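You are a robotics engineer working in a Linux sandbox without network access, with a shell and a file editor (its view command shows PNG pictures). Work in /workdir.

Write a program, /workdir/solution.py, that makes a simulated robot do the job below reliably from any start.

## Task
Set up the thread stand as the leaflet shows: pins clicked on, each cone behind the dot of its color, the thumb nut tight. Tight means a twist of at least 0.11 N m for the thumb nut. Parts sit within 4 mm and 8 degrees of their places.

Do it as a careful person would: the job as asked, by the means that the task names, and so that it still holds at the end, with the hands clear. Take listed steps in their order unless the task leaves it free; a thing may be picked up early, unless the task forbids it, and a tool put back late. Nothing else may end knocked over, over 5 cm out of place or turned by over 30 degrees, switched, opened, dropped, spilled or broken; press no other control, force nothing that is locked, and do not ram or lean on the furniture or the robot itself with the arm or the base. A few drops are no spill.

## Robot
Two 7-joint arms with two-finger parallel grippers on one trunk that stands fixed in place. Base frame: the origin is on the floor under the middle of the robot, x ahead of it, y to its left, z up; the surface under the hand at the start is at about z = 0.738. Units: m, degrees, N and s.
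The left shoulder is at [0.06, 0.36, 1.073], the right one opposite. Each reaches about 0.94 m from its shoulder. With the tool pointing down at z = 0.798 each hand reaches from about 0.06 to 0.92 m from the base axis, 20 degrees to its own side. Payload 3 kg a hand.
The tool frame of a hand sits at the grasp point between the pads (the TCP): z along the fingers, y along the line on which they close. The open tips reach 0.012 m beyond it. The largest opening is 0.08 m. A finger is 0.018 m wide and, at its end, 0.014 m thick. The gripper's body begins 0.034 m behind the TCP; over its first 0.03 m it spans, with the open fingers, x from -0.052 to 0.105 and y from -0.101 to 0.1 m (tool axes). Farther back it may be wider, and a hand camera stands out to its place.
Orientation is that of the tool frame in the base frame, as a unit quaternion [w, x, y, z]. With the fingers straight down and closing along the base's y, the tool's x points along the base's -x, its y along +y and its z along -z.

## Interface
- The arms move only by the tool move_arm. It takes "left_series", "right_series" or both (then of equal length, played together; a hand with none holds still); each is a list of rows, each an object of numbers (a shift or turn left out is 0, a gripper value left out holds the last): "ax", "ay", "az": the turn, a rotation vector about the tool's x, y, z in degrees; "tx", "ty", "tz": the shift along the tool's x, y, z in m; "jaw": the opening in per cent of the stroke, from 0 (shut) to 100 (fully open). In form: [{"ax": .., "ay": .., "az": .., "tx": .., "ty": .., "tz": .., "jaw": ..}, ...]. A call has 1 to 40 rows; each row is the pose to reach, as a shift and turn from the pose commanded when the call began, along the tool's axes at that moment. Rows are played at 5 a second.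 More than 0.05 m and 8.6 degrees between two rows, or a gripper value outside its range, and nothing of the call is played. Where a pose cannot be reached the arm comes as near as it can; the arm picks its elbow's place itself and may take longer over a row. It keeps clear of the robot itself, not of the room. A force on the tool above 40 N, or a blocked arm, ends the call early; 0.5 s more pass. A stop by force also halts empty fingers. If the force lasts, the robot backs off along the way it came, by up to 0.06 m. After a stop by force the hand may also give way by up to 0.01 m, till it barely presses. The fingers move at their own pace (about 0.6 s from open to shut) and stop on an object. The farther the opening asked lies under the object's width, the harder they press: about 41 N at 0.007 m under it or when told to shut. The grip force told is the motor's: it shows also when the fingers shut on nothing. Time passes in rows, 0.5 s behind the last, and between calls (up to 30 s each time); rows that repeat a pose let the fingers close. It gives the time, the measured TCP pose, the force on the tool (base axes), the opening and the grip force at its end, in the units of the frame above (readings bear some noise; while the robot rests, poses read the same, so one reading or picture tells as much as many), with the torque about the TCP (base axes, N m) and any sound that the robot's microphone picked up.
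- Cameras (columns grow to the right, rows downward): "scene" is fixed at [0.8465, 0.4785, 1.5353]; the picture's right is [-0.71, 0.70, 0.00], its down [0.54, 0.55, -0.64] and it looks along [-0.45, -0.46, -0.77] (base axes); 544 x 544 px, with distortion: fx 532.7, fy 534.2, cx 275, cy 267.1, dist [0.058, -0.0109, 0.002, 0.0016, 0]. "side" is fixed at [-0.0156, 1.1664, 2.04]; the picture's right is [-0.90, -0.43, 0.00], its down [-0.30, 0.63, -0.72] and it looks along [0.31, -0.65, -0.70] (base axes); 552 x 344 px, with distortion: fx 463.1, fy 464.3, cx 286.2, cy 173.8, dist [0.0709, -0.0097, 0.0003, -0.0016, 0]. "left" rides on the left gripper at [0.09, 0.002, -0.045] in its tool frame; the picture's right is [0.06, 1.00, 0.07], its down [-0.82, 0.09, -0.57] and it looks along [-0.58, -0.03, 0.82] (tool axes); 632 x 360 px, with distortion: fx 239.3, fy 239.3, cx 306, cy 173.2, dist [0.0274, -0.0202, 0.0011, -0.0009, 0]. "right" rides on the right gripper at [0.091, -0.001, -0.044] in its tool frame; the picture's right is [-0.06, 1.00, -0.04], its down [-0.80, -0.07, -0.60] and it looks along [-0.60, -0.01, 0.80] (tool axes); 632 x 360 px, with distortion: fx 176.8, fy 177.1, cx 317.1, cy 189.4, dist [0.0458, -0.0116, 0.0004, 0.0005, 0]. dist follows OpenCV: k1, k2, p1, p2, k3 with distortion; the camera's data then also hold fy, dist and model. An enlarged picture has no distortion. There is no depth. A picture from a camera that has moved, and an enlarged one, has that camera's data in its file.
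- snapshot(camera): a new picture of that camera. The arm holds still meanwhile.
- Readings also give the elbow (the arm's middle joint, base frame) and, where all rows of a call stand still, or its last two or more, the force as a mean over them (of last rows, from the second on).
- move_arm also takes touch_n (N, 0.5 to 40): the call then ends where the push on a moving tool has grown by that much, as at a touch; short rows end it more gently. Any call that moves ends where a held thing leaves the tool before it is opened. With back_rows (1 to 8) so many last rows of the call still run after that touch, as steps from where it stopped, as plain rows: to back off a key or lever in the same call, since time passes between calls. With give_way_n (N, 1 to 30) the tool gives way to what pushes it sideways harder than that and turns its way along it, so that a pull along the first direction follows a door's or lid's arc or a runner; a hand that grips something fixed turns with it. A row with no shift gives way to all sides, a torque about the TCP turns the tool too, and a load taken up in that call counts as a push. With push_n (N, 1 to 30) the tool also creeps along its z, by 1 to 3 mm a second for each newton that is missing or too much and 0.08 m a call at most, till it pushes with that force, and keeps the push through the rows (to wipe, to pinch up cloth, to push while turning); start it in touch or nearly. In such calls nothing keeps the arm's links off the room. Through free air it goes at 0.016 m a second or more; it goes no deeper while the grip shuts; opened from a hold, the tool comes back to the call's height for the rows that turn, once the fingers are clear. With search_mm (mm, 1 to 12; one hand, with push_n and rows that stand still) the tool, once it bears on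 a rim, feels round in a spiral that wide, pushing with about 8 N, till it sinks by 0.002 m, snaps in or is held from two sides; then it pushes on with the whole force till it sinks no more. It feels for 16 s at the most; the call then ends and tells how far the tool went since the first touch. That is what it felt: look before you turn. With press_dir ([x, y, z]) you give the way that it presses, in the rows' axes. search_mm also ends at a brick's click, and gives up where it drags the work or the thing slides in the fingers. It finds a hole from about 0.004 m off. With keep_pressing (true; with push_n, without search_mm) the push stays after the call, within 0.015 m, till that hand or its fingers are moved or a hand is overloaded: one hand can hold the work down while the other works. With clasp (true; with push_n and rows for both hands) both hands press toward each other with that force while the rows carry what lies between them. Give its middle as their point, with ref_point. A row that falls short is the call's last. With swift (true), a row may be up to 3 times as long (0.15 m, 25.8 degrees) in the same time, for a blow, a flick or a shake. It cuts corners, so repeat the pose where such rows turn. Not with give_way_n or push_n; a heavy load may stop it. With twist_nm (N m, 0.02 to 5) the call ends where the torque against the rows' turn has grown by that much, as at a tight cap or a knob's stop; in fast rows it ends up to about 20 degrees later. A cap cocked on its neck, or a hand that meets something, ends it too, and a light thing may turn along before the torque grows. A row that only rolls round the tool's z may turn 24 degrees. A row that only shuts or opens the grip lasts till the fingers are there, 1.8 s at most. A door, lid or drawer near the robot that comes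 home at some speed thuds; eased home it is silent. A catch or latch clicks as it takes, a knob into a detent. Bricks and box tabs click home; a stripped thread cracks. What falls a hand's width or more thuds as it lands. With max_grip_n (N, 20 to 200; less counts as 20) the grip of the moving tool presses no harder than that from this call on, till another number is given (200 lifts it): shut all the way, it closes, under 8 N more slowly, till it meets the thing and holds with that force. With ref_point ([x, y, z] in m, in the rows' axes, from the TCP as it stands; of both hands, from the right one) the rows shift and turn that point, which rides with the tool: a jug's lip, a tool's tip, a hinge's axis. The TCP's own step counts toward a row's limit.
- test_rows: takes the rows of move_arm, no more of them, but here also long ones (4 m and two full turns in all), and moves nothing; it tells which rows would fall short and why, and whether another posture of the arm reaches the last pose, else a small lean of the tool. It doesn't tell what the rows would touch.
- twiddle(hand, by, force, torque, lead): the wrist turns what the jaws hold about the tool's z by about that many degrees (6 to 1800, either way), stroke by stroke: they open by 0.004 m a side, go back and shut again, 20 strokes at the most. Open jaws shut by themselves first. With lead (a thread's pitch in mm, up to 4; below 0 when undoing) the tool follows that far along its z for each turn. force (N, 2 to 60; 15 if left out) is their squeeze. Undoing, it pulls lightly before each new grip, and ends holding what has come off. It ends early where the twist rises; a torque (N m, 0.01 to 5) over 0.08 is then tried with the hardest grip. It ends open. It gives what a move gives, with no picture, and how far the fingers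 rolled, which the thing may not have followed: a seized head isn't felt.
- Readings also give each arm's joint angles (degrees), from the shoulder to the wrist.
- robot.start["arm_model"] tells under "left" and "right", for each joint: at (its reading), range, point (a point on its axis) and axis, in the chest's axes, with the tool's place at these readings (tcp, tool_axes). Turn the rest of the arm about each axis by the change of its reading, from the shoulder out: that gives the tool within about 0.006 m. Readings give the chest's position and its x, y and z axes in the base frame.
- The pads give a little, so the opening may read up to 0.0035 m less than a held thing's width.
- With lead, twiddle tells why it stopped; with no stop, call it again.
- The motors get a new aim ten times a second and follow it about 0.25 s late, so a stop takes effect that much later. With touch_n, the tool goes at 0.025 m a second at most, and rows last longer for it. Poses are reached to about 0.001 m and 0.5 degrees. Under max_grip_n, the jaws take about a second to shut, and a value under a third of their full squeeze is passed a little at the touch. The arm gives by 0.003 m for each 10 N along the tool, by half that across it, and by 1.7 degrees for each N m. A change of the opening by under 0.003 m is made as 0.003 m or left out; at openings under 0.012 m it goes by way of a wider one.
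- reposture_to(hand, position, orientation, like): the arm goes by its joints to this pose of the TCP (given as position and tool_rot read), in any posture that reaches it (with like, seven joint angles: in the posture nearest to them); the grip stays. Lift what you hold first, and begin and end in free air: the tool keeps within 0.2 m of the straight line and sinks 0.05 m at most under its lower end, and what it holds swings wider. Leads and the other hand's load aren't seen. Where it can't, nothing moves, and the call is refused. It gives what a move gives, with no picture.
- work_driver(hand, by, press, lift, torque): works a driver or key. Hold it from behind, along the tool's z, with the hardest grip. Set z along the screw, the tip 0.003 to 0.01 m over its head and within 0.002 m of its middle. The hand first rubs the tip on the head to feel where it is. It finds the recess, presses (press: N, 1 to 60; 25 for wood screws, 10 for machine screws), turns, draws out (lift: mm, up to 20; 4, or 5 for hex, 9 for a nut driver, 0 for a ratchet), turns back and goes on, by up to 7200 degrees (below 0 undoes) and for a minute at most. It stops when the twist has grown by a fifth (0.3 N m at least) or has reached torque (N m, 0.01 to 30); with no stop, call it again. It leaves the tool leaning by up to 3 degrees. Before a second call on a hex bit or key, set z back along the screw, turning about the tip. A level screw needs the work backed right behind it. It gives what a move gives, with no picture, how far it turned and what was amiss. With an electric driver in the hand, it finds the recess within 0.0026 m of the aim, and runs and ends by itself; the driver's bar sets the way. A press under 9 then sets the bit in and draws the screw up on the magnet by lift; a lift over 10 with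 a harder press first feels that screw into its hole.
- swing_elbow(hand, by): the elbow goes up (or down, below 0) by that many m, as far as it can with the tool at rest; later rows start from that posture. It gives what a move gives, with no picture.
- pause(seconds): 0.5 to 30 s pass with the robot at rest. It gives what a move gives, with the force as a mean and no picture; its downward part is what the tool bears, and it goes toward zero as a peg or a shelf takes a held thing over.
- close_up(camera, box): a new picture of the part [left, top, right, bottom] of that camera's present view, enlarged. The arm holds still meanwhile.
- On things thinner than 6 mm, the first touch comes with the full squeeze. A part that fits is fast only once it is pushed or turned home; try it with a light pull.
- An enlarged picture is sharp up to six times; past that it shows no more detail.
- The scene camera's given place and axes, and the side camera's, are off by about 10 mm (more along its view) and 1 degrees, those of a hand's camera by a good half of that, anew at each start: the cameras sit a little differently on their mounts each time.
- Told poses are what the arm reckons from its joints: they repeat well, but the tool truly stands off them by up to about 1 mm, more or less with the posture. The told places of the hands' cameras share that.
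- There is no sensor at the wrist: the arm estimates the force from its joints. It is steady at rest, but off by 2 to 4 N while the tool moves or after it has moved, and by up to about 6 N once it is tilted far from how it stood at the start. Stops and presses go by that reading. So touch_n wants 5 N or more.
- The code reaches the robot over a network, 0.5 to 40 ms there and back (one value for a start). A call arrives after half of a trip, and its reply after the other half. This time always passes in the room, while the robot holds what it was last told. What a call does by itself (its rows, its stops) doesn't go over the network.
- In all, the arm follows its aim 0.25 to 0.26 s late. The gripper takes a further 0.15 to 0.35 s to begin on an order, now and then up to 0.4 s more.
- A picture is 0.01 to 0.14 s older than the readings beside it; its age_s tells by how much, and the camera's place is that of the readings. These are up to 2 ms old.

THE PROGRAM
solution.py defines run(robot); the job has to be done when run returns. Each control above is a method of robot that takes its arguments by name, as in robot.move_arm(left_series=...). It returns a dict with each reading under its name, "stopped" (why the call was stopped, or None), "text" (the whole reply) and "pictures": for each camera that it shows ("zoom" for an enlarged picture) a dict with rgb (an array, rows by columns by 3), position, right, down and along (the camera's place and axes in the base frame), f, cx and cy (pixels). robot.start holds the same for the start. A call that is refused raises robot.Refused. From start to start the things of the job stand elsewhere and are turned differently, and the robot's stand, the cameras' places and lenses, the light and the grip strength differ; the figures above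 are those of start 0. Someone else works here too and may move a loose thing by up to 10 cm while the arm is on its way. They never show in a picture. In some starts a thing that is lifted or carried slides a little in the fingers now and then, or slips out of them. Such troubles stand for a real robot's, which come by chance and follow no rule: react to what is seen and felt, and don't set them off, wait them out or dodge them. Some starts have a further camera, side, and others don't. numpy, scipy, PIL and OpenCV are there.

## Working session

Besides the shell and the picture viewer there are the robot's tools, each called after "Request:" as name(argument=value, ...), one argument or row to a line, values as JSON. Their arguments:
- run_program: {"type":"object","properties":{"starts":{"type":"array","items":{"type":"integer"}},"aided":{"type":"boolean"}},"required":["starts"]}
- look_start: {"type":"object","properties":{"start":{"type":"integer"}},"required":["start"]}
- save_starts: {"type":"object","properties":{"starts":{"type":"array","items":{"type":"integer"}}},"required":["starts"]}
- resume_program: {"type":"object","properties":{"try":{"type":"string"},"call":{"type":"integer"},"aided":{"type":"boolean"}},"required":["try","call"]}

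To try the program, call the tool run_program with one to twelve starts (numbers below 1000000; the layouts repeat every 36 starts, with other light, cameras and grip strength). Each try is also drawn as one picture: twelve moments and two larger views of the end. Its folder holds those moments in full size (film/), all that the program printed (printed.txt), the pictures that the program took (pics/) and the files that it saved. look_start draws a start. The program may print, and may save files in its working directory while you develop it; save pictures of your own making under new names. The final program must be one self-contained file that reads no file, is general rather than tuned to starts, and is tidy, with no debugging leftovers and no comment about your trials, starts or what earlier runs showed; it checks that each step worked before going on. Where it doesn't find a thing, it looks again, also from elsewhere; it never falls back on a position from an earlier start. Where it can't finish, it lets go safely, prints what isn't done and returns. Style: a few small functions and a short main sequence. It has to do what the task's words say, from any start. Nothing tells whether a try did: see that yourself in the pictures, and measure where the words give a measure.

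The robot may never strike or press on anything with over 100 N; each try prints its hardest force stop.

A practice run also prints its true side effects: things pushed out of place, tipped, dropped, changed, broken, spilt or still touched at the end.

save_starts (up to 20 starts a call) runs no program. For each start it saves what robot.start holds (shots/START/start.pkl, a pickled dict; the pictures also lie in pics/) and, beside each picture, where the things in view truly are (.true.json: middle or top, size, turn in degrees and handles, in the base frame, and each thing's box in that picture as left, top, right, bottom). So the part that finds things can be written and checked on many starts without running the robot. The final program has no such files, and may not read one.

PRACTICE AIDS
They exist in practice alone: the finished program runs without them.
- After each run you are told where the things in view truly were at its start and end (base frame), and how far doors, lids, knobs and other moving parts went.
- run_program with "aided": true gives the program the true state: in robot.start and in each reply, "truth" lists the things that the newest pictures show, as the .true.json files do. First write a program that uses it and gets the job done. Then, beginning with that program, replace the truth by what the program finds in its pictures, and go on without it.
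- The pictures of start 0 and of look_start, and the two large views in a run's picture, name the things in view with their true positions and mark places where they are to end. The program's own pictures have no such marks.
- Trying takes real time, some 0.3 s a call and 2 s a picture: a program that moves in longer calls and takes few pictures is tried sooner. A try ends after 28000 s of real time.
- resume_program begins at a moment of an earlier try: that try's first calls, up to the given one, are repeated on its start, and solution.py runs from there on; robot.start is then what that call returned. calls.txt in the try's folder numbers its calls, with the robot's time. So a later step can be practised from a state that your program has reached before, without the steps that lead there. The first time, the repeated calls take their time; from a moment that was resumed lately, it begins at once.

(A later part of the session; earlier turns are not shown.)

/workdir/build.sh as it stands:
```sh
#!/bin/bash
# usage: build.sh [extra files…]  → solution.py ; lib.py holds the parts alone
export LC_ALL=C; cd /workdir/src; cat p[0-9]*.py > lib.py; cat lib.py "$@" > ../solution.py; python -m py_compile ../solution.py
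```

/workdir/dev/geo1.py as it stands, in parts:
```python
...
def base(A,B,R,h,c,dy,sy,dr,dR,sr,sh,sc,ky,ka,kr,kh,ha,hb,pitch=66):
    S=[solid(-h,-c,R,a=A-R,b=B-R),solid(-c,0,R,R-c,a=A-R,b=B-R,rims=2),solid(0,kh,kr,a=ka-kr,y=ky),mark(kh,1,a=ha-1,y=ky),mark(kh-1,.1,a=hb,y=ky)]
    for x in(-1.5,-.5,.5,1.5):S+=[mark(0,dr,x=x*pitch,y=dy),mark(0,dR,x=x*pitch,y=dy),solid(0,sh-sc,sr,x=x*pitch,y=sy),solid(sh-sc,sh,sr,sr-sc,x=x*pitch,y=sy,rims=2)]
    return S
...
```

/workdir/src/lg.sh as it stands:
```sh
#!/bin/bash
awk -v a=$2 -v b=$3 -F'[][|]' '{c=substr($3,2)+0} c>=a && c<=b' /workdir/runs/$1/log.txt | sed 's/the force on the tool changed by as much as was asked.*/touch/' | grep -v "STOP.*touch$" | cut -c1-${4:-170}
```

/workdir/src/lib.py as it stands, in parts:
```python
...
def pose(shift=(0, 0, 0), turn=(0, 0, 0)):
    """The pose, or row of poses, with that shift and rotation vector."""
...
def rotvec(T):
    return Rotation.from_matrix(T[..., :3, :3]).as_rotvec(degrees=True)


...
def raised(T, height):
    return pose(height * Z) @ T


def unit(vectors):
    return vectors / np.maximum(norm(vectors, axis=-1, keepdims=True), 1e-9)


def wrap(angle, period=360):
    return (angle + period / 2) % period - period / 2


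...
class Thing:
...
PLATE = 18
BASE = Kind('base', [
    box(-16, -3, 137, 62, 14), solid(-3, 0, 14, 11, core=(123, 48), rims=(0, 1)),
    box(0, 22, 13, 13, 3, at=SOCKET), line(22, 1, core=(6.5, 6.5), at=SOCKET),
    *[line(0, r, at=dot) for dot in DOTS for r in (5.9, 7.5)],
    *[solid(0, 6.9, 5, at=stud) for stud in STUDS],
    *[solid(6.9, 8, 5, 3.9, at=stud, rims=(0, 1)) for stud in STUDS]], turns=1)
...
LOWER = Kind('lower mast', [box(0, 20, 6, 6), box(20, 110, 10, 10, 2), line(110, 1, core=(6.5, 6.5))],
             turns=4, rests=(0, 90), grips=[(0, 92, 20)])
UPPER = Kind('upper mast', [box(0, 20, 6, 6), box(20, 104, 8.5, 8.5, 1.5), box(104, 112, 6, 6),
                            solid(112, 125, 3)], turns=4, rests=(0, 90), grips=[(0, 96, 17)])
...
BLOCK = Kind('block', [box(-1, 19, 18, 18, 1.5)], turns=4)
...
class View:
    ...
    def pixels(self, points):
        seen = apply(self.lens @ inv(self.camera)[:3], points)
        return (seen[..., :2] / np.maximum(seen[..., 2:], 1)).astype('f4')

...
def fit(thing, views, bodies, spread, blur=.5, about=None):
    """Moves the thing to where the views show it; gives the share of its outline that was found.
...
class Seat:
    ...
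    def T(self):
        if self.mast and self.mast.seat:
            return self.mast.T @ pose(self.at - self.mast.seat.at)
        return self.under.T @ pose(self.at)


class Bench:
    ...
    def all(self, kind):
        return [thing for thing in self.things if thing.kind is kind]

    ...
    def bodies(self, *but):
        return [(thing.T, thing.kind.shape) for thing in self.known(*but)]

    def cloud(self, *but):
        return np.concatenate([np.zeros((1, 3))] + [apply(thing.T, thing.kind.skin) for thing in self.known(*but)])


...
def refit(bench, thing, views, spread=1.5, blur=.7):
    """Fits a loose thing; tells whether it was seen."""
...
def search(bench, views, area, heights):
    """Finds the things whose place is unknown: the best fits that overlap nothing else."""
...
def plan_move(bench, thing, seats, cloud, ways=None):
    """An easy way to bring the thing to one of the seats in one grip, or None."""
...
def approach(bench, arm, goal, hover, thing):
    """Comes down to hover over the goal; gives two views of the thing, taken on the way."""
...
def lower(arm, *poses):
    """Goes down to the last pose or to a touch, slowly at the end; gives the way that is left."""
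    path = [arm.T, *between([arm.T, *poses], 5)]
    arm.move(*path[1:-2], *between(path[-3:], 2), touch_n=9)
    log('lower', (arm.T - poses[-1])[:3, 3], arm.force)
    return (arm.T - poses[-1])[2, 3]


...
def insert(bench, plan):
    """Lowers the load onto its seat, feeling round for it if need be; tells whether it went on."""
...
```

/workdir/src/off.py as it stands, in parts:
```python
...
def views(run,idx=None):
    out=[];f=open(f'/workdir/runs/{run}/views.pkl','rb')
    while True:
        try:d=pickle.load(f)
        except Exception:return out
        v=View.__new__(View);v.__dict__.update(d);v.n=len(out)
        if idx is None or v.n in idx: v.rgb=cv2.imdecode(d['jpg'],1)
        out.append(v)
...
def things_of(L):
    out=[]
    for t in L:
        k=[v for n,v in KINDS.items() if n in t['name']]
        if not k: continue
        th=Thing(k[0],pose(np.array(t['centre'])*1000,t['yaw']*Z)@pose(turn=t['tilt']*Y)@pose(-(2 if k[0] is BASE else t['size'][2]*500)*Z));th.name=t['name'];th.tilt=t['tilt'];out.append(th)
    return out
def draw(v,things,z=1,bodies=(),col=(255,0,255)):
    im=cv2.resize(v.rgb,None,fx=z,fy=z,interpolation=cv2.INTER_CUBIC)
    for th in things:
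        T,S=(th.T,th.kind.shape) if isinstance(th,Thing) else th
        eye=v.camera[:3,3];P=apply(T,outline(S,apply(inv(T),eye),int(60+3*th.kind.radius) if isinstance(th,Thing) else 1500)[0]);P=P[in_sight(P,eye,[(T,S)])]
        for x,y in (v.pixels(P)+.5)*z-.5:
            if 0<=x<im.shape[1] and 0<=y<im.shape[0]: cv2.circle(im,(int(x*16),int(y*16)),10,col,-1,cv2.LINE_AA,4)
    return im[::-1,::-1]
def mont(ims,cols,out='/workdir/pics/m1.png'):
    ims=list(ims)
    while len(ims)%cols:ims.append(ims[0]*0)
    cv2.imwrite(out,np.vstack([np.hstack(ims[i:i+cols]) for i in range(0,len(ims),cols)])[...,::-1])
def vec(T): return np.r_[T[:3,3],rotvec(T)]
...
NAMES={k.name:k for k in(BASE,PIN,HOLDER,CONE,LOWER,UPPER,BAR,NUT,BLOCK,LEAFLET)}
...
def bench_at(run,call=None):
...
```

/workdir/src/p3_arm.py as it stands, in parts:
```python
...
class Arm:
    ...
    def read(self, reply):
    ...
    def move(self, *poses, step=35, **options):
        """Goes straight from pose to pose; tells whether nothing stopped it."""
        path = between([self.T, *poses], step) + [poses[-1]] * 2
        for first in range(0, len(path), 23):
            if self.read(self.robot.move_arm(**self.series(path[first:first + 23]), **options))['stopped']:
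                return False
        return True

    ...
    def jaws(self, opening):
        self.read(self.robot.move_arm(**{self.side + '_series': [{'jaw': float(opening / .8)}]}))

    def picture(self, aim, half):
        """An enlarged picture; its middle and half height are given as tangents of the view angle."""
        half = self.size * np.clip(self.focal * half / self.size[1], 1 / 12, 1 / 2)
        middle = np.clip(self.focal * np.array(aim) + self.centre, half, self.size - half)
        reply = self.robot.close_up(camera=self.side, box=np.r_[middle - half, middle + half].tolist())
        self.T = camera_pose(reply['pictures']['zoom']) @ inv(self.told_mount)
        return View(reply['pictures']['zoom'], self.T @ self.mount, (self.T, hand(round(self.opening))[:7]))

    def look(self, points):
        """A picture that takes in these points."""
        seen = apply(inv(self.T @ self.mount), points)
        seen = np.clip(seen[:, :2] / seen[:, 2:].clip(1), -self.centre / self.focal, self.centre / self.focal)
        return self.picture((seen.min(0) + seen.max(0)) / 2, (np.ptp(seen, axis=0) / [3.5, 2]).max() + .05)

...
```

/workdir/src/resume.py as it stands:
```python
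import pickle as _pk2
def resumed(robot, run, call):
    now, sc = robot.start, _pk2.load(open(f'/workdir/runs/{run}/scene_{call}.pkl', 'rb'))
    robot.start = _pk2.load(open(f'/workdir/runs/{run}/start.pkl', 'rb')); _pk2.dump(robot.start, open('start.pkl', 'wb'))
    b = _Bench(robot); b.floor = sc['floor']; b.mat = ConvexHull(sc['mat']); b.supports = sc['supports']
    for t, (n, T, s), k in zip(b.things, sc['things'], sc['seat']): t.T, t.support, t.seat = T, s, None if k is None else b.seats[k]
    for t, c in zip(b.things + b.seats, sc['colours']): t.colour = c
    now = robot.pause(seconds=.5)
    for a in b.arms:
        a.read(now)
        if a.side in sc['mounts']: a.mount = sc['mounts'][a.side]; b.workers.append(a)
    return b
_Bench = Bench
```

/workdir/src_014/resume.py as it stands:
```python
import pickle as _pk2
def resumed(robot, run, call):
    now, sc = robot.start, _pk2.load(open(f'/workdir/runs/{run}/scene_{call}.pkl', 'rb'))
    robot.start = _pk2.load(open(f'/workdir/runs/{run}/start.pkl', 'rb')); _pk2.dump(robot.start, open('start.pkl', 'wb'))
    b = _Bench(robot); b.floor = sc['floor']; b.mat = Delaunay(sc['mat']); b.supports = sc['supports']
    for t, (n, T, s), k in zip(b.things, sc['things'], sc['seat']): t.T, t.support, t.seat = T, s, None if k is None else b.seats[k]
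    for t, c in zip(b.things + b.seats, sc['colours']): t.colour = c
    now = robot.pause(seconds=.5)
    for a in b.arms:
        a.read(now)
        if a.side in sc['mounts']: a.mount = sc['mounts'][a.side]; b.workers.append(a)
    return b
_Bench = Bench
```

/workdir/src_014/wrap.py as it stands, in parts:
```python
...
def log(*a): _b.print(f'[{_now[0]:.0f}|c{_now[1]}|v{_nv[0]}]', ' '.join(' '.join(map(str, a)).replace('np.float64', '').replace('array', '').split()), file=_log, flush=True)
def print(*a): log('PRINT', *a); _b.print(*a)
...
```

View /workdir/pics/m1.png

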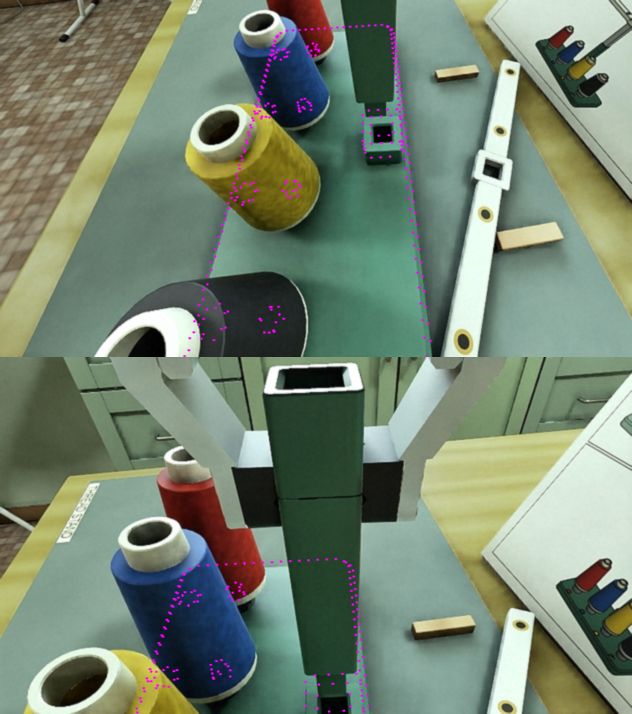

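```bash
cd /workdir/src; cat > moves.py <<'EOF'
from off import *
run=sys.argv[1]; names=sys.argv[2:] or ['base','bar','upper','lower']; last={}
for v in views(run,[]):
    for t in v.truth or []:
        if any(n in t['name'] for n in names):
            p=np.r_[np.array(t['centre'])*1000,t['yaw']]
            if t['name'] not in last or abs(p-last[t['name']][0]).max()>1.5: print(f"v{last.get(t['name'],(0,0))[1]}-{v.n} t{v.time:.0f}",t['name'],p); last[t['name']]=[p,v.n]
            last[t['name']][1]=v.n
EOF
python moves.py 016_start7 base bar upper; ./lg.sh 016_start7 618 636;  ./lg.sh 016_start7 162 177
```

```text
v0-0 t7 thread stand base [ 669.   35.  765. -130.]
v0-0 t7 upper mast [ 599. -283.  809.   46.]
v0-0 t7 thread guide bar [751. -60. 756.  30.]
v235-236 t941 thread stand base [ 667.   31.  794. -130.]
v235-236 t941 upper mast [ 596. -283.  862.   47.]
v235-236 t941 thread guide bar [749. -64. 793.  29.]
v236-237 t944 thread stand base [ 668.   30.  765. -130.]
v236-237 t944 upper mast [ 598. -289.  809.   58.]
v236-237 t944 thread guide bar [750. -62. 750.  25.]
[893|c620|v229] sight 0.82 [-0.1 -0.4 -1. ] [ 0. -0. 0.1] over floor -0.2
[897|c621|v229] lower [-0. 0. 0.4] [-1.4 -2.5 1.7]
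[901|c624|v230] grip [((0.83), ([-0. , 0.1, -0. ]), ([ 0.2, -0.2, 0. ])), ((0.83), ([ 0. , 0.1, -0. ]), ([ 0.2, -0.2, 0.1]))] 37.5
[910|c627|v230] joints [17. 35. -1. 78. 15. 74. 61.] [ 7. -0. -9. -0. 5. 1. -3.]
[911|c630|v232] base 0.47 [669.4 34.9 762.2] [ -0. -0. -130.1]
[911|c631|v233] grip [((0.83), ([-0.1, 0. , -0. ]), ([0., 0., 0.])), ((0.84), ([-0.3, 0. , 0.1]), ([0.1, 0. , 0. ]))] 37.5
[914|c632|v233] lower [ 0.6 0.2 -0.2] [-1.3 0. 2.9]
[919|c633|v233] lower [-0.1 0.8 -0.2] [-2.9 -0.8 2.3]
[922|c636|v234] sits 0.9 [-0.4 -1.1 -0.3] [-0. 0. -0.]
[922|c636|v234] PLAN lower mast [ 643. -217. 801.] right lean -0 grip [-0. 0. 92.] open 31 cost 3 -> [ 0 44 2]
[217|c162|v73] sits 0.78 [0.1 0.6 0.2] [-0. 0. 0.]
[217|c162|v73] PLAN pin [447. -57. 755.] left lean 97 grip [-7.2 -0. 61.1] open 19 cost 14 -> ('spot', ([458., -93., 759.]))
[227|c165|v73] joints [ 54. 16. -6. 128. 2. 36. 26.] [ 25. -1. -24. 0. 12. -0. -8.]
[228|c168|v75] sight 0.65 [ 1. -0.7 -2.6] [-0.9 -1.3 0.8] over floor -1.8
[233|c169|v75] lower [ 0.3 -0.5 1.5] [-2.1 -0.2 3.8]
[236|c172|v76] grip [((0.81), ([-0.8, -0.6, -0.7]), ([0. , 0.5, 0.2])), ((0.82), ([-1.5, -0.6, -0.2]), ([0.1, 0.3, 0.2]))] 6.8999999999999995
[239|c174|v76] joints [ 34. 22. 10. 124. -6. 34. -52.] [ 5. -1. -5. 0. 4. -0. -3.]
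[241|c176|v77] move_arm STOP stopped in row 5 (left hand): the held thing left the tool; the commanded pose is now the measured one
[241|c176|v77] PRINT something is in the way over the pin; looking again
[241|c176|v77] None
```

```bash
cd /workdir/src; cat > /tmp/a.py <<'EOF'
import sys; sys.path.insert(0,'/workdir/src')
from off import *
run='016_start7'; V=views(run,[234,235,236]); b=bench_at(run,636); m,=b.all(LOWER)
refit(b,m,V[235:236]); refit(b,m,V[234:236],.8,.4); print(vec(m.T),[vec(t.T) for t in things_of(V[235].truth) if t.kind is LOWER],[(t['name'],t['centre'],t['tilt']) for t in V[236].truth if 'mast' in t['name']])
mont([draw(V[235],[m]),draw(V[236],[])],1)
EOF
python /tmp/a.py; cd ../runs; for d in 010_* 014_* 016_*; do grep -A6 "PLAN .* mast" $d/log.txt | grep "grip \[(" | sed 's/.*grip \[(\(([0-9.]*)\), (\(\[[^]]*\]\)), (\(\[[^]]*\]\)).*/\2\3/' | tr -d ' ' | tr '\n' ' '; echo $d; done
```

```text
[ 642.98 -216.04  744.47    0.      0.   -114.25] [array([ 644., -217.,  746.,   -0.,   -0., -114.])] [('lower mast', [0.641, -0.218, 0.851], 3), ('upper mast', [0.596, -0.283, 0.862], 4)]
[-0.1,-0.1,-0.6][0.2,-0.1,-0.] [-0.2,-1.1,-0.7][0.2,-0.4,-0.1] 010_start0
010_start11
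010_start15
[-0.3,-0.,-1.1][0.,-0.1,-0.] [-0.3,-0.4,-0.6][-0.1,-0.3,0.] 010_start3
[0.2,-0.7,0.3][0.4,0.,0.] [-0.1,-0.2,-0.2][0.1,0.,0.] 014_start1
[-0.4,0.7,-0.3][-0.1,0.,-0.] 014_start11
014_start12
[0.3,0.7,-0.8][0.5,-0.1,0.] [0.,0.3,0.1][-0.,-0.3,0.1] 014_start2
[-0.2,0.5,-0.7][-0.1,0.2,0.1] [0.1,0.4,-0.2][-0.2,0.2,0.] 014_start4
[-0.1,-0.7,-0.7][0.2,0.,-0.] [-0.5,0.2,-0.5][0.,-0.3,-0.] 014_start9
[-0.3,0.3,-0.6][0.4,-0.1,-0.] [-0.2,-0.1,-0.1][-0.2,-0.,0.] 016_start11
[-0.2,0.5,-0.4][0.2,-0.1,0.] [-0.4,0.1,-0.6][-0.,-0.1,-0.] 016_start12
[-0.1,0.4,-0.7][0.1,-0.1,0.] [-0.1,0.1,-0.4][0.3,-0.2,0.] 016_start2
016_start23
[0.1,0.,0.3][-0.1,-0.4,0.1] [-0.2,-0.5,-0.6][-0.2,0.6,0.] 016_start5
[-0.2,0.6,-0.8][0.1,-0.1,0.1] [-0.3,0.8,0.2][-0.1,-0.3,0.1] 016_start6
[-0.1,-0.2,-0.4][1.1,2.1,-0.1] [-0.1,0.,-0.][-0.1,0.1,-0.] 016_start7
[-0.1,0.2,-0.9][0.4,0.,0.] [-0.4,0.,-0.7][0.1,-0.2,-0.1] 016_start9
```

View /workdir/pics/m1.png

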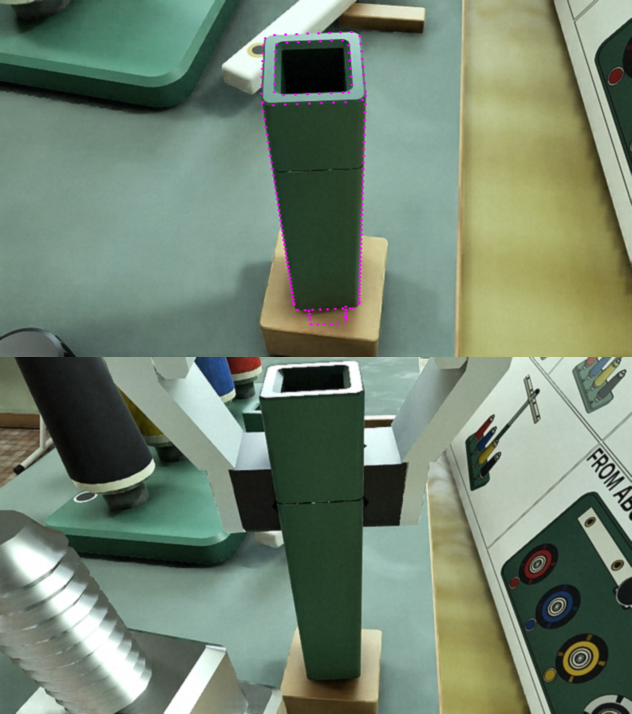

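```bash
cd /workdir/src; sed -n 644,650p ../runs/016_start7/calls.txt; cat > exp.py <<'EOF'
def run(robot):
    bench = resumed(robot, '016_start7', 636); m, = bench.all(LOWER); arm = bench.arms[1]; block = bench.all(BLOCK)[0]
    def state(tag):
        r = arm.read(robot.pause(seconds=.5)); v = arm.look(m.corners); b = Thing(BLOCK, block.T)
        log(tag, (arm.T - T0)[:3, 3], 'F', arm.force @ T0[:3, :3], 'M', 100 * np.array(r['right_wrist_torque']) @ T0[:3, :3], [(t['name'][:3], t['centre'][2]) for t in robot.truth if 'mast' in t['name']])
    T0 = arm.T; state('gripped')
    for k, off in enumerate([(0, 0, 0), (0, 0, 0), (0, 1.5, 0), (0, -1.5, 0), (0, 3, 0), (0, -3, 0)]):
        if k:
            arm.jaws(31); arm.move(T0 @ pose(off)); state('open'); arm.jaws(0); state(f'shut {off}')
        T1 = arm.T
        log(arm.move(raised(T1, 11), step=12 if k == 0 else 2, **({} if k == 0 else dict(touch_n=7)))); state('  up')
        arm.move(T1, step=2)
    arm.jaws(31); arm.move(raised(T0, 60))
EOF
../build.sh resume.py exp.py wrap.py
```

```text
644 933.9 s close_up
645 937.9 s move_arm
646 939.0 s move_arm
647 941.0 s move_arm
648 941.0 s close_up
649 941.1 s test_rows
650 944.1 s move_arm
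```

Request:
resume_program(
  try="016_start7",
  call=646,
  aided=true,
)

```text
start 7: the program ran to its end; ended at 993 s after 64 calls; force stops 0; side effects: none; picture: runs/017_start7/film.png
truly, at the start (base frame, m): thread stand base middle [0.669, 0.035, 0.765], turned -130.0 degrees; cone holder middle [0.367, -0.113, 0.764], turned -91.0 degrees; red thread cone middle [0.858, 0.173, 0.783], turned 154.0 degrees; cone holder middle [0.398, -0.184, 0.764], turned 1.0 degrees; blue thread cone middle [0.74, 0.317, 0.783], turned -70.0 degrees; cone holder middle [0.542, -0.145, 0.764], turned 178.0 degrees; yellow thread cone middle [0.823, 0.257, 0.783], turned 10.0 degrees; cone holder middle [0.48, -0.234, 0.764], turned -159.0 degrees; black thread cone middle [0.766, 0.213, 0.783], turned 83.0 degrees; lower mast middle [0.644, -0.217, 0.801], turned -114.0 degrees; upper mast middle [0.599, -0.283, 0.809], turned 46.0 degrees; thread guide bar middle [0.751, -0.06, 0.756], turned 30.0 degrees; spool pin middle [0.626, 0.175, 0.754], turned 75.0 degrees; spool pin middle [0.596, 0.116, 0.754], turned -62.0 degrees; spool pin middle [0.559, 0.07, 0.754], turned -4.0 degrees; spool pin middle [0.447, -0.057, 0.754], turned 159.0 degrees
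truly, at the end (base frame, m): thread stand base middle [0.668, 0.035, 0.765], turned -130.0 degrees; cone holder middle [0.718, 0.122, 0.795], turned 149.0 degrees; red thread cone middle [0.718, 0.122, 0.818], turned 19.0 degrees; cone holder middle [0.676, 0.072, 0.795], turned 46.0 degrees; blue thread cone middle [0.676, 0.073, 0.818], turned -176.0 degrees; cone holder middle [0.633, 0.021, 0.795], turned 72.0 degrees; yellow thread cone middle [0.633, 0.021, 0.818], turned -36.0 degrees; cone holder middle [0.59, -0.029, 0.795], turned 18.0 degrees; black thread cone middle [0.591, -0.03, 0.818], turned 67.0 degrees; lower mast middle [0.642, -0.217, 0.801], turned -117.0 degrees; upper mast middle [0.597, -0.284, 0.809], turned 47.0 degrees; thread guide bar middle [0.75, -0.06, 0.756], turned 30.0 degrees; spool pin middle [0.676, 0.072, 0.803], turned 111.0 degrees; spool pin middle [0.719, 0.122, 0.803], turned 97.0 degrees; spool pin middle [0.633, 0.021, 0.803], turned -45.0 degrees; spool pin middle [0.591, -0.029, 0.803], turned -80.0 degrees
```

```bash
cd /workdir; cut -c1-170 runs/017_start7/log.txt
```

```text
[941|c3|v1] gripped [-0.1 0.1 -0.1] F [-0.3 -1.4 -1.4] M [11.3 20.1 15. ] [('low', 0.801), ('upp', 0.809)]
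[942|c4|v1] True
[943|c6|v2] up [-2.6 0.5 6. ] F [0.4 0.7 9. ] M [-28.5 -2.4 32.1] [('low', 0.807), ('upp', 0.809)]
[949|c11|v3] open [ 3.5 -1.2 -0.6] F [ 1.3 -0.6 -0.6] M [ 5.7 -19. 7. ] [('low', 0.801), ('upp', 0.809)]
[951|c14|v4] shut (0, 0, 0) [ 0.5 0.6 -1. ] F [ 1.2 7.1 -2.6] M [-21.3 -13.3 36.1] [('low', 0.801), ('upp', 0.809)]
[952|c15|v4] move_arm STOP stopped in row 4 (right hand): the force on the tool changed by as much as was asked; the commanded pose now lies on the row's line, as far alo
[952|c15|v4] False
[953|c17|v5] up [-0.8 1.3 -0.9] F [ 1.2 1.7 -1.5] M [ -8.2 -18.2 32. ] [('low', 0.801), ('upp', 0.809)]
[958|c22|v6] open [ 0.9 -1. -0.1] F [ 1.9 -0.2 0.4] M [ 17.5 -12.3 1. ] [('low', 0.801), ('upp', 0.809)]
[960|c25|v7] shut (0, 1.5, 0) [-1.2 0.2 -0.6] F [ 1.4 3.8 -0.2] M [-9.2 -5.7 15. ] [('low', 0.801), ('upp', 0.809)]
[962|c26|v7] move_arm STOP stopped in row 4 (right hand): the force on the tool changed by as much as was asked; the commanded pose now lies on the row's line, as far alo
[962|c26|v7] False
[963|c28|v8] up [-1.4 0.3 -0.7] F [ 2. 5.2 -1.7] M [-21.2 -5.7 15. ] [('low', 0.801), ('upp', 0.809)]
[967|c33|v9] open [ 3.4 -1.4 0. ] F [0.4 0. 0.4] M [ 9.7 -7.7 2. ] [('low', 0.801), ('upp', 0.809)]
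[969|c36|v10] shut (0, -1.5, 0) [ 0.5 0.6 -0.3] F [ 0.6 7.9 -1.8] M [-24. 9.8 35. ] [('low', 0.801), ('upp', 0.809)]
[970|c37|v10] move_arm STOP stopped in row 3 (right hand): the force on the tool changed by as much as was asked; the commanded pose now lies on the row's line, as far al
[970|c37|v10] False
[972|c39|v11] up [-0.4 1. -0.4] F [ 0.6 2.3 -0.2] M [ 1.5 -3.9 19. ] [('low', 0.801), ('upp', 0.809)]
[976|c44|v12] open [-1.6 1.3 0.4] F [-0.4 1.1 0.2] M [22.6 6.3 8. ] [('low', 0.801), ('upp', 0.809)]
[978|c47|v13] shut (0, 3, 0) [-1.3 0.9 0.5] F [ 0.2 -1. 0.1] M [20.2 10.7 20. ] [('low', 0.801), ('upp', 0.809)]
[980|c48|v13] move_arm STOP stopped in row 4 (right hand): the force on the tool changed by as much as was asked; the commanded pose now lies on the row's line, as far al
[980|c48|v13] False
[981|c50|v14] up [-1.5 1. 0.2] F [-0.2 -0.4 -0.1] M [-8.6 -9.3 22. ] [('low', 0.801), ('upp', 0.809)]
[985|c55|v15] open [ 2.4 -0.6 0.6] F [ 0.4 0.1 -0.2] M [11.5 3.6 1. ] [('low', 0.801), ('upp', 0.809)]
[987|c58|v16] shut (0, -3, 0) [1.2 0.3 0.3] F [ 0.2 3.4 -0.3] M [-6. 6. 14.] [('low', 0.801), ('upp', 0.809)]
[988|c59|v16] move_arm STOP stopped in row 4 (right hand): the force on the tool changed by as much as was asked; the commanded pose now lies on the row's line, as far al
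[988|c59|v16] False
[989|c61|v17] up [0.9 0. 1.2] F [-0.6 4.5 0.2] M [-11.8 -6.7 10. ] [('low', 0.802), ('upp', 0.809)]
[993|c64|v17] cpu 1
```

```bash
cd /workdir/src; cat > exp.py <<'EOF'
def run(robot):
    bench = resumed(robot, '016_start7', 636); m, = bench.all(LOWER); arm = bench.arms[1]; block = bench.all(BLOCK)[0]
    def state(tag):
        r = arm.read(robot.pause(seconds=.5)); v = arm.picture((0, 0), 1)
        log(tag, (inv(T0) @ arm.T)[:3, 3], rotvec(inv(T0) @ arm.T), 'F', arm.force @ T0[:3, :3], 'M', (100 * np.array(r['right_wrist_torque']) @ T0[:3, :3]).round(), round(arm.opening, 1), [(t['name'][:1], t['centre'][2], t['yaw'], t['tilt']) for t in robot.truth if 'mast' in t['name']])
    T0 = arm.T; state('gripped'); arm.jaws(31); state('open'); arm.jaws(0); state('shut')
    for k in range(3):
        arm.move(raised(arm.T, 5), step=1.5, give_way_n=1); state('give')
    arm.jaws(31); state('open')
    for turn in [(0, 0, 0), (0, 0, -3), (0, 0, 3), (0, 1.5, 0), (0, -1.5, 0), (1.5, 0, 0), (-1.5, 0, 0)]:
        arm.move(raised(T0, 30) @ pose(turn=turn)); arm.move(T0 @ pose(turn=turn), step=8); arm.jaws(0); state(f'shut {turn}')
        T1 = arm.T
        arm.move(raised(T1, 9), step=2); state('  up'); arm.move(raised(arm.T, -7), step=2); arm.jaws(31)
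    arm.move(raised(T0, 80))
    m, = bench.all(UPPER); plan = plan_move(bench, m, [bench.seats[13]], bench.cloud(m)); arm.jaws(30); T0 = m.T @ plan.grip
    refit(bench, m, approach(bench, arm, T0, 55, m)); T0 = m.T @ plan.grip; lower(arm, T0); state('open'); arm.jaws(0); state('shut')
    arm.move(raised(arm.T, 9), step=2); state('  up'); arm.move(raised(arm.T, -7), step=2); arm.jaws(31); arm.move(raised(T0, 80))
EOF
../build.sh resume.py exp.py wrap.py
```

```text
(no output)
```

Request:
resume_program(
  try="016_start7",
  call=646,
  aided=true,
)

```text
start 7: the program ran to its end; ended at 1054 s after 110 calls; force stops 0; side effects: none; picture: runs/018_start7/film.png
truly, at the start (base frame, m): thread stand base middle [0.669, 0.035, 0.765], turned -130.0 degrees; cone holder middle [0.367, -0.113, 0.764], turned -91.0 degrees; red thread cone middle [0.858, 0.173, 0.783], turned 154.0 degrees; cone holder middle [0.398, -0.184, 0.764], turned 1.0 degrees; blue thread cone middle [0.74, 0.317, 0.783], turned -70.0 degrees; cone holder middle [0.542, -0.145, 0.764], turned 178.0 degrees; yellow thread cone middle [0.823, 0.257, 0.783], turned 10.0 degrees; cone holder middle [0.48, -0.234, 0.764], turned -159.0 degrees; black thread cone middle [0.766, 0.213, 0.783], turned 83.0 degrees; lower mast middle [0.644, -0.217, 0.801], turned -114.0 degrees; upper mast middle [0.599, -0.283, 0.809], turned 46.0 degrees; thread guide bar middle [0.751, -0.06, 0.756], turned 30.0 degrees; spool pin middle [0.626, 0.175, 0.754], turned 75.0 degrees; spool pin middle [0.596, 0.116, 0.754], turned -62.0 degrees; spool pin middle [0.559, 0.07, 0.754], turned -4.0 degrees; spool pin middle [0.447, -0.057, 0.754], turned 159.0 degrees
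truly, at the end (base frame, m): thread stand base middle [0.67, 0.035, 0.765], turned -130.0 degrees; red thread cone middle [0.719, 0.123, 0.818], turned 19.0 degrees; blue thread cone middle [0.678, 0.073, 0.818], turned -175.0 degrees; cone holder middle [0.635, 0.021, 0.795], turned 72.0 degrees; yellow thread cone middle [0.635, 0.021, 0.818], turned -36.0 degrees; cone holder middle [0.592, -0.029, 0.795], turned 19.0 degrees; black thread cone middle [0.593, -0.03, 0.818], turned 67.0 degrees; lower mast middle [0.644, -0.217, 0.801], turned -124.0 degrees; upper mast middle [0.599, -0.283, 0.809], turned 47.0 degrees; thread guide bar middle [0.752, -0.06, 0.756], turned 30.0 degrees; spool pin middle [0.677, 0.072, 0.803], turned 111.0 degrees; spool pin middle [0.72, 0.123, 0.803], turned 97.0 degrees; spool pin middle [0.635, 0.021, 0.803], turned -45.0 degrees; spool pin middle [0.593, -0.029, 0.803], turned -80.0 degrees; thumb nut middle [0.551, -0.2, 0.753], turned -163.0 degrees; thread stand leaflet middle [0.892, -0.183, 0.87], turned -118.0 degrees
```

```bash
cd /workdir; cut -d']' -f2- runs/018_start7/log.txt | tr -d "'" | cut -c1-190
```

```text
 gripped [ 0. -0. 0.1] [-0.1 0. -0. ] F [-0.3 -1.4 -1.4] M [11. 20. 15.] 19.5 [(l, 0.801, -114.0, 0), (u, 0.809, 46.0, 0)]
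 open [-0. -0. 0.1] [-0.1 0. -0.1] F [-0.3 -1.5 -1. ] M [ 8. 14. 12.] 31.5 [(l, 0.801, -115.0, 0), (u, 0.809, 46.0, 0)]
 shut [-0.1 0. 0.1] [-0.1 -0. -0. ] F [-0.4 -1.7 -1.1] M [ 6. 11. 11.] 19.5 [(l, 0.801, -115.0, 0), (u, 0.809, 46.0, 0)]
 give [ 0.1 0.2 -3.7] [ 0. -0.1 0.1] F [-1.9 -3. -1.8] M [ 8. 5. 21.] 19.5 [(l, 0.805, -115.0, 0), (u, 0.809, 46.0, 0)]
 give [-0.6 -0.1 -7.1] [-0.1 0.4 0.4] F [ 2.7 -0.3 -0.3] M [-5. 1. 27.] 19.5 [(l, 0.808, -115.0, 0), (u, 0.809, 46.0, 0)]
 give [ -0. 0.5 -12.1] [ 0.1 -0. 0.5] F [-0.9 -2.5 0.6] M [ 22. -22. 9.] 19.5 [(l, 0.813, -115.0, 0), (u, 0.809, 46.0, 0)]
 open [ -0. 0.5 -11.8] [-0.1 0.4 0.4] F [ 0.3 -1.2 0.1] M [ 9. -4. 8.] 31.5 [(l, 0.801, -118.0, 0), (u, 0.809, 46.0, 0)]
 shut (0, 0, 0) [-0. 0.3 -0.4] [ 0.1 -0. 0.1] F [ 0.7 -1.9 0.5] M [ 3. -1. 13.] 19.5 [(l, 0.801, -115.0, 0), (u, 0.809, 46.0, 0)]
 up [-0.1 0.2 -8.8] [ 0.1 -0. -0. ] F [ 0.7 0.3 -0. ] M [ 5. -15. 1.] 19.5 [(l, 0.809, -115.0, 0), (u, 0.809, 46.0, 0)]
 shut (0, 0, -3) [-0.1 0.2 0.5] [-0.3 0.4 -2.2] F [-0.8 -2.9 0.3] M [-31. 24. 59.] 19.8 [(l, 0.801, -114.0, 0), (u, 0.809, 46.0, 0)]
 up [-0.5 -0.3 -2.3] [-0.2 0.5 -2.1] F [-1.7 -1.9 20.6] M [10. 25. 67.] 19.8 [(l, 0.803, -114.0, 0), (u, 0.81, 47.0, 0)]
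 shut (0, 0, 3) [-0.2 -0.1 0.5] [0.3 0.3 2.9] F [-0.7 -2.8 -1.4] M [-17. 12. 0.] 19.5 [(l, 0.801, -117.0, 1), (u, 0.809, 47.0, 0)]
 up [-0.2 0.1 -8.8] [0.3 0.3 2.9] F [ 0.4 -0.9 1. ] M [-2. -6. 6.] 19.5 [(l, 0.81, -117.0, 1), (u, 0.809, 47.0, 0)]
 shut (0, 1.5, 0) [ 0.6 -0.9 0.9] [ 0.1 1.7 -0.1] F [ 0.5 -3.5 -1.4] M [-17. 10. 21.] 19.5 [(l, 0.801, -115.0, 0), (u, 0.809, 47.0, 0)]
 up [ 0.6 -0.5 -8.4] [ 0.1 1.7 -0. ] F [ 1. -2.1 -1. ] M [-17. 14. 9.] 19.5 [(l, 0.81, -115.0, 0), (u, 0.809, 47.0, 0)]
 shut (0, -1.5, 0) [-0.1 -0.4 -0.4] [ 0.1 -1.6 0.2] F [-1.3 -2.4 -1.9] M [ 4. 31. 5.] 19.5 [(l, 0.801, -115.0, 0), (u, 0.809, 47.0, 0)]
 up [ 0. -0.2 -8.7] [ 0.1 -1.6 0.1] F [-0. -1.7 -1.4] M [-8. 0. 10.] 19.5 [(l, 0.809, -115.0, 0), (u, 0.809, 47.0, 0)]
 shut (1.5, 0, 0) [ 0.4 -0.1 -0.3] [1.1 0.1 0.4] F [-0.3 -0.5 -1.5] M [-5. 15. -2.] 19.5 [(l, 0.801, -115.0, 0), (u, 0.809, 47.0, 0)]
 up [ 0.2 0.1 -8.4] [1. 0.2 0.3] F [1.3 2.9 3.7] M [-22. 20. 9.] 19.5 [(l, 0.809, -115.0, 0), (u, 0.809, 48.0, 0)]
 shut (-1.5, 0, 0) [ 0.2 -0.8 -0.3] [-1.1 0.4 0.1] F [-0.7 -2.2 -1.2] M [21. 14. 13.] 19.5 [(l, 0.801, -115.0, 0), (u, 0.809, 48.0, 0)]
 up [ 0.2 -0.2 -6.6] [-1. 0.4 0. ] F [-1.7 -3.5 4.7] M [39. 16. 20.] 19.5 [(l, 0.807, -115.0, 0), (u, 0.809, 48.0, 0)]
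 joints [ -2. 7. 10. 126. -2. 47. -37.] [-7. 0. 7. -0. -1. 0. 1.]
 lower [ 0.3 -0.4 0.4] [1.3 0.4 0.9]
 open [ 0.2 -0.5 -0.6] [-0. -0.1 -0. ] F [-1.1 -0.8 -0.9] M [ 5. 16. -0.] 31.5 [(l, 0.801, -124.0, 0), (u, 0.809, 48.0, 0)]
 shut [ 0.2 -0.4 -0.6] [-0.1 -0.1 -0. ] F [-1.2 -0.3 -0.8] M [ 6. 15. -0.] 17.1 [(l, 0.801, -124.0, 0), (u, 0.809, 47.0, 0)]
 up [ 0.2 0.1 -8.8] [-0. -0.1 0. ] F [-0.9 0.2 0.2] M [15. -2. 7.] 17.1 [(l, 0.801, -124.0, 0), (u, 0.817, 47.0, 0)]
 cpu 1
```

```bash
cd /workdir/src; cat > /tmp/a.py <<'EOF'
import sys; sys.path.insert(0,'/workdir/src')
from off import *
ims=[]
for d in sorted(glob.glob('/workdir/runs/016_*')):
    run=os.path.basename(d); o=[]
    for c,v,name in re.findall(r'\|c(\d+)\|v(\d+)\] PLAN (\w+ mast)',open(d+'/log.txt').read())[:2]:
        c,v=int(c),int(v); V=views(run,[v,v+1])[v:v+2]; b=bench_at(run,c); m,=b.all(NAMES[name])
        if m.T[2,3]>900: continue
        refit(b,m,V[1:]); refit(b,m,V,.8,.4); bl=Thing(BLOCK,m.T)
        s=fit(bl,V,b.bodies(*b.all(BLOCK)),(1,1,1,.3,.3,4)); o.append((round(float(s),2),vec(inv(m.T)@bl.T)[[0,1,2,5]].round(1).tolist(), round(wrap(rotvec(inv(b.base.T)@bl.T)[2],90))))
        if len(ims)<6:
            x,y=V[1].pixels(bl.middle); h,w=V[1].rgb.shape[:2]; im=np.pad(draw(V[1],[bl],1.5),((150,150),(150,150),(0,0))); x,y=int((w-x)*1.5)+150,int((h-y)*1.5)+150; ims.append(im[y-120:y+120,x-130:x+130])
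    print(run,o)
mont(ims,3)
EOF
python /tmp/a.py
```

```text
016_start11 [(0.88, [0.3, 0.4, 0.6, -9.5], -6), (0.87, [0.1, 0.2, 0.2, 0.6], -6)]
016_start12 [(0.89, [0.2, 0.2, 0.5, -9.8], 9), (0.91, [-0.4, -0.3, 0.8, 1.6], 8)]
016_start2 [(0.82, [0.3, 0.1, 0.6, 7.9], 6), (0.84, [-0.2, 0.1, -0.1, 0.9], 6)]
016_start23 []
016_start5 [(0.89, [-0.3, 0.0, 0.8, 6.6], 7), (0.84, [-0.7, -0.8, 0.3, -3.9], 8)]
016_start6 [(0.81, [0.2, 0.1, 0.5, 9.0], 2), (0.81, [-0.3, -0.3, 0.0, -4.2], 2)]
016_start7 [(0.89, [0.3, 0.1, 0.6, -9.6], 6)]
016_start9 [(0.84, [-0.7, 0.2, 1.1, -0.1], 1), (0.84, [-0.0, -0.2, 0.7, -6.8], 2)]
```

View /workdir/pics/m1.png

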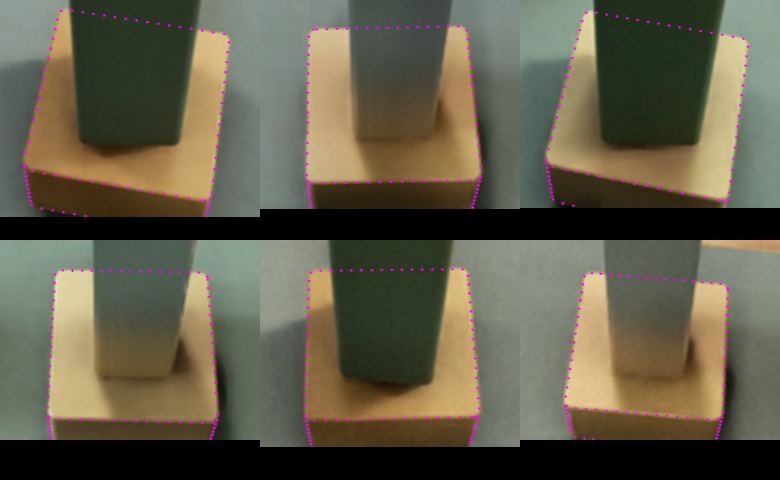

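```bash
cd /workdir/src; cat > /tmp/a.py <<'EOF'
import sys; sys.path.insert(0,'/workdir/src')
from off import *
res={}
for run in ['016_start7','016_start6','016_start9','016_start11','016_start5']:
    L=open(f'/workdir/runs/{run}/log.txt').read().split('\n'); jobs=[]; c=None
    for l in L:
        if m:=re.search(r'\|c(\d+)\|v(\d+)\] PLAN (\w+)',l): c,name=int(m[1]),m[3]
        if 'PRINT' in l: c=None
        if (m:=re.search(r'\|v(\d+)\] base',l)) and c: jobs.append((c,int(m[1]),name))
    V=views(run,[k for c,v,_ in jobs for k in (v-2,v-1)])
    for c,v,name in jobs:
        b=bench_at(run,c); tr=[t for t in things_of(V[v-1].truth) if t.kind is BASE]
        if not tr: continue
        for key,sp,off in (('old',(1.2,1.2,1.2,.1,.1,.6),0),('wide',(3,3,1.2,.1,.1,1),0),('wide5',(3,3,1.2,.1,.1,1),5),('two5',None,5),('z.3',(3,3,.3,.1,.1,1),0)):
            B=Thing(BASE,b.base.T@pose([off,0,0]))
            if key=='z.3': B.T[2,3]=b.floor+PLATE
            for s in ([sp] if sp else [(4,4,1.2,.1,.1,1),(1.2,1.2,1.2,.1,.1,.6)]): fit(B,V[v-2:v],b.bodies(b.base),s)
            T=V[v-1].own_hand[0]; ax=unit(np.cross(T[:3,1],Z)); ax*=np.sign(ax@(V[v-1].camera-T)[:3,3]); d=(B.T-tr[0].T)[:3,3]
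            res.setdefault(key,[]).append([B.support,d@ax,d@T[:3,1],d[2]])
        if name=='lower': print(run,c,[np.round(res[k][-1],1).tolist() for k in res])
for k,r in res.items(): r=np.array(r); print(k,len(r),r.mean(0),r.std(0),(norm(r[:,1:3],axis=1)>2.5).sum())
EOF
python /tmp/a.py; ./lg.sh 016_start6 430 450 130| grep -v "joints"; ./lg.sh 016_start9 450 468 130 | grep -v joints
```

```text
016_start7 636 [[0.5, -5.0, 0.5, -0.9], [0.5, 0.4, 0.4, -1.4], [0.5, 0.6, 0.4, -1.3], [0.5, 0.5, 0.4, -1.4], [0.5, 0.6, 0.4, -1.0]]
016_start7 739 [[0.4, -4.3, 0.6, -0.1], [0.5, 0.5, 0.5, -0.9], [0.5, 0.6, 0.5, -0.8], [0.5, 0.4, 0.5, -1.4], [0.5, 0.4, 0.5, -1.0]]
016_start6 421 [[0.6, 0.4, 0.0, -0.3], [0.6, 0.5, 0.0, -0.3], [0.6, 0.5, 0.0, -0.3], [0.6, 0.5, 0.0, -0.1], [0.6, 0.5, 0.0, -0.2]]
016_start9 439 [[0.5, -0.1, -0.5, -0.3], [0.5, -0.1, -0.5, -0.3], [0.5, -0.0, -0.5, -0.3], [0.5, -0.1, -0.5, -0.5], [0.5, -0.1, -0.5, -0.5]]
016_start11 700 [[0.6, 0.4, -0.3, 0.2], [0.6, 0.4, -0.3, 0.2], [0.6, 0.4, -0.4, 0.2], [0.6, 0.4, -0.3, 0.3], [0.6, 0.4, -0.3, 0.1]]
016_start5 479 [[0.6, 0.0, 0.1, -1.1], [0.6, 0.0, 0.1, -1.1], [0.6, 0.0, 0.1, -1.1], [0.6, 0.0, 0.1, -1.1], [0.5, 0.0, 0.2, -0.2]]
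old 67 [ 0.55 -0.07 -0.01 -0.55] [0.09 0.97 0.44 0.55] 2
wide 67 [ 0.55  0.07 -0.01 -0.59] [0.08 0.57 0.44 0.56] 0
wide5 67 [ 0.55  0.08 -0.01 -0.59] [0.08 0.58 0.45 0.55] 0
two5 67 [ 0.56  0.06 -0.01 -0.6 ] [0.08 0.58 0.44 0.59] 0
z.3 67 [ 0.54  0.15 -0.01 -0.39] [0.08 0.58 0.44 0.36] 0
[656|c430|v152] sight 0.88 [ 0.9 0.9 -1.2] [-0. 0. -1.2] over floor -0.2
[660|c431|v152] lower [-0.3 0.7 -0.2] [ 0.7 -0.5 1.5]
[663|c434|v153] grip [((0.78), ([-0.2, 0.6, -0.8]), ([ 0.1, -0.1, 0.1])), ((0.77), ([ 0.4, 0.7, -1.1]), ([ 0.1, -0.4, 0.1]))] 19.4
[670|c439|v155] base 0.66 [681.3 12.7 771.7] [ 0. 0. -132.8]
[670|c440|v156] grip [((0.68), ([ 0.6, 0. , -0.2]), ([ 0.2, 0.1, -0. ])), ((0.68), ([ 1.8, 0.1, -0.4]), ([ 0.1, 1.3, -0. ]))] 19.4
[673|c441|v156] lower [ 0.3 -0.4 -0.3] [-0.8 0.5 -0.7]
[674|c442|v156] lower [ 0. 0.1 16.7] [ 0.3 -0.5 -1. ]
[675|c444|v157] grip [((0.73), ([ 0.4, 0. , -0.1]), ([-0.1, -0.2, -0. ])), ((0.72), ([ 1.1, 0. , -0.3]), ([-0.2, -0.6, -0. ]))] 19
[677|c445|v157] lower [-0.4 0.2 0.1] [-0.7 -0.2 0.5]
[679|c446|v157] lower [-0.4 -0. 16.6] [-1. 0.6 1.9]
[680|c448|v158] grip [((0.73), ([ 0.2, -0. , -0.1]), ([-0.1, -0.2, -0. ])), ((0.75), ([ 0.9, 0. , -0.3]), ([-0.2, -0.6, -0.1]))] 1
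[682|c449|v158] lower [-0.2 -0.4 -0.1] [-1.2 0.9 -0.7]
[685|c450|v158] lower [ 0.7 -0.2 0.4] [ 0.3 -0.2 -0.3]
[673|c450|v158] grip [((0.76), ([-0.1, 0.2, -0.9]), ([0.4, 0. , 0. ])), ((0.77), ([ 0.5, 0.1, -1.2]), ([ 0.4, -0.3, 0.1]))] 19.5
[681|c456|v160] base 0.5 [482.5 533.1 756.7] [ 0. 0. -89.4]
[681|c457|v161] grip [((0.82), ([-0.3, 0. , 0.1]), ([-0. , -0.1, 0. ])), ((0.83), ([-0.6, 0. , 0.2]), ([-0. , 0.1, -0. ]))] 19.5
[684|c458|v161] lower [ 0.3 -0.1 0.1] [1.9 1.7 0.5]
[686|c459|v161] lower [ 0.8 1.1 18. ] [ 1.1 1.5 -1.9]
[687|c461|v162] grip [((0.81), ([-0.2, 0.1, 0.2]), ([-0. , 0.3, 0. ])), ((0.82), ([-0.4, 0.1, 0.3]), ([-0. , 0.5, -0. ]))] 19.5
[689|c462|v162] lower [ 0.2 -0.6 -0.2] [-0.8 0.8 -0.9]
[690|c463|v162] lower [ 0.1 0.6 17.7] [-0.4 1.4 0.8]
[691|c465|v163] grip [((0.82), ([-0.2, 0. , 0.1]), ([-0.1, 0. , 0. ])), ((0.82), ([-0.3, 0. , 0.1]), ([-0.1, 0.1, -0. ]))] 19.5
[693|c466|v163] lower [0.4 0.3 0.2] [ 0.4 0.9 -1.2]
[696|c467|v163] lower [0.4 0.4 0.6] [3.3 3.1 0.6]
```

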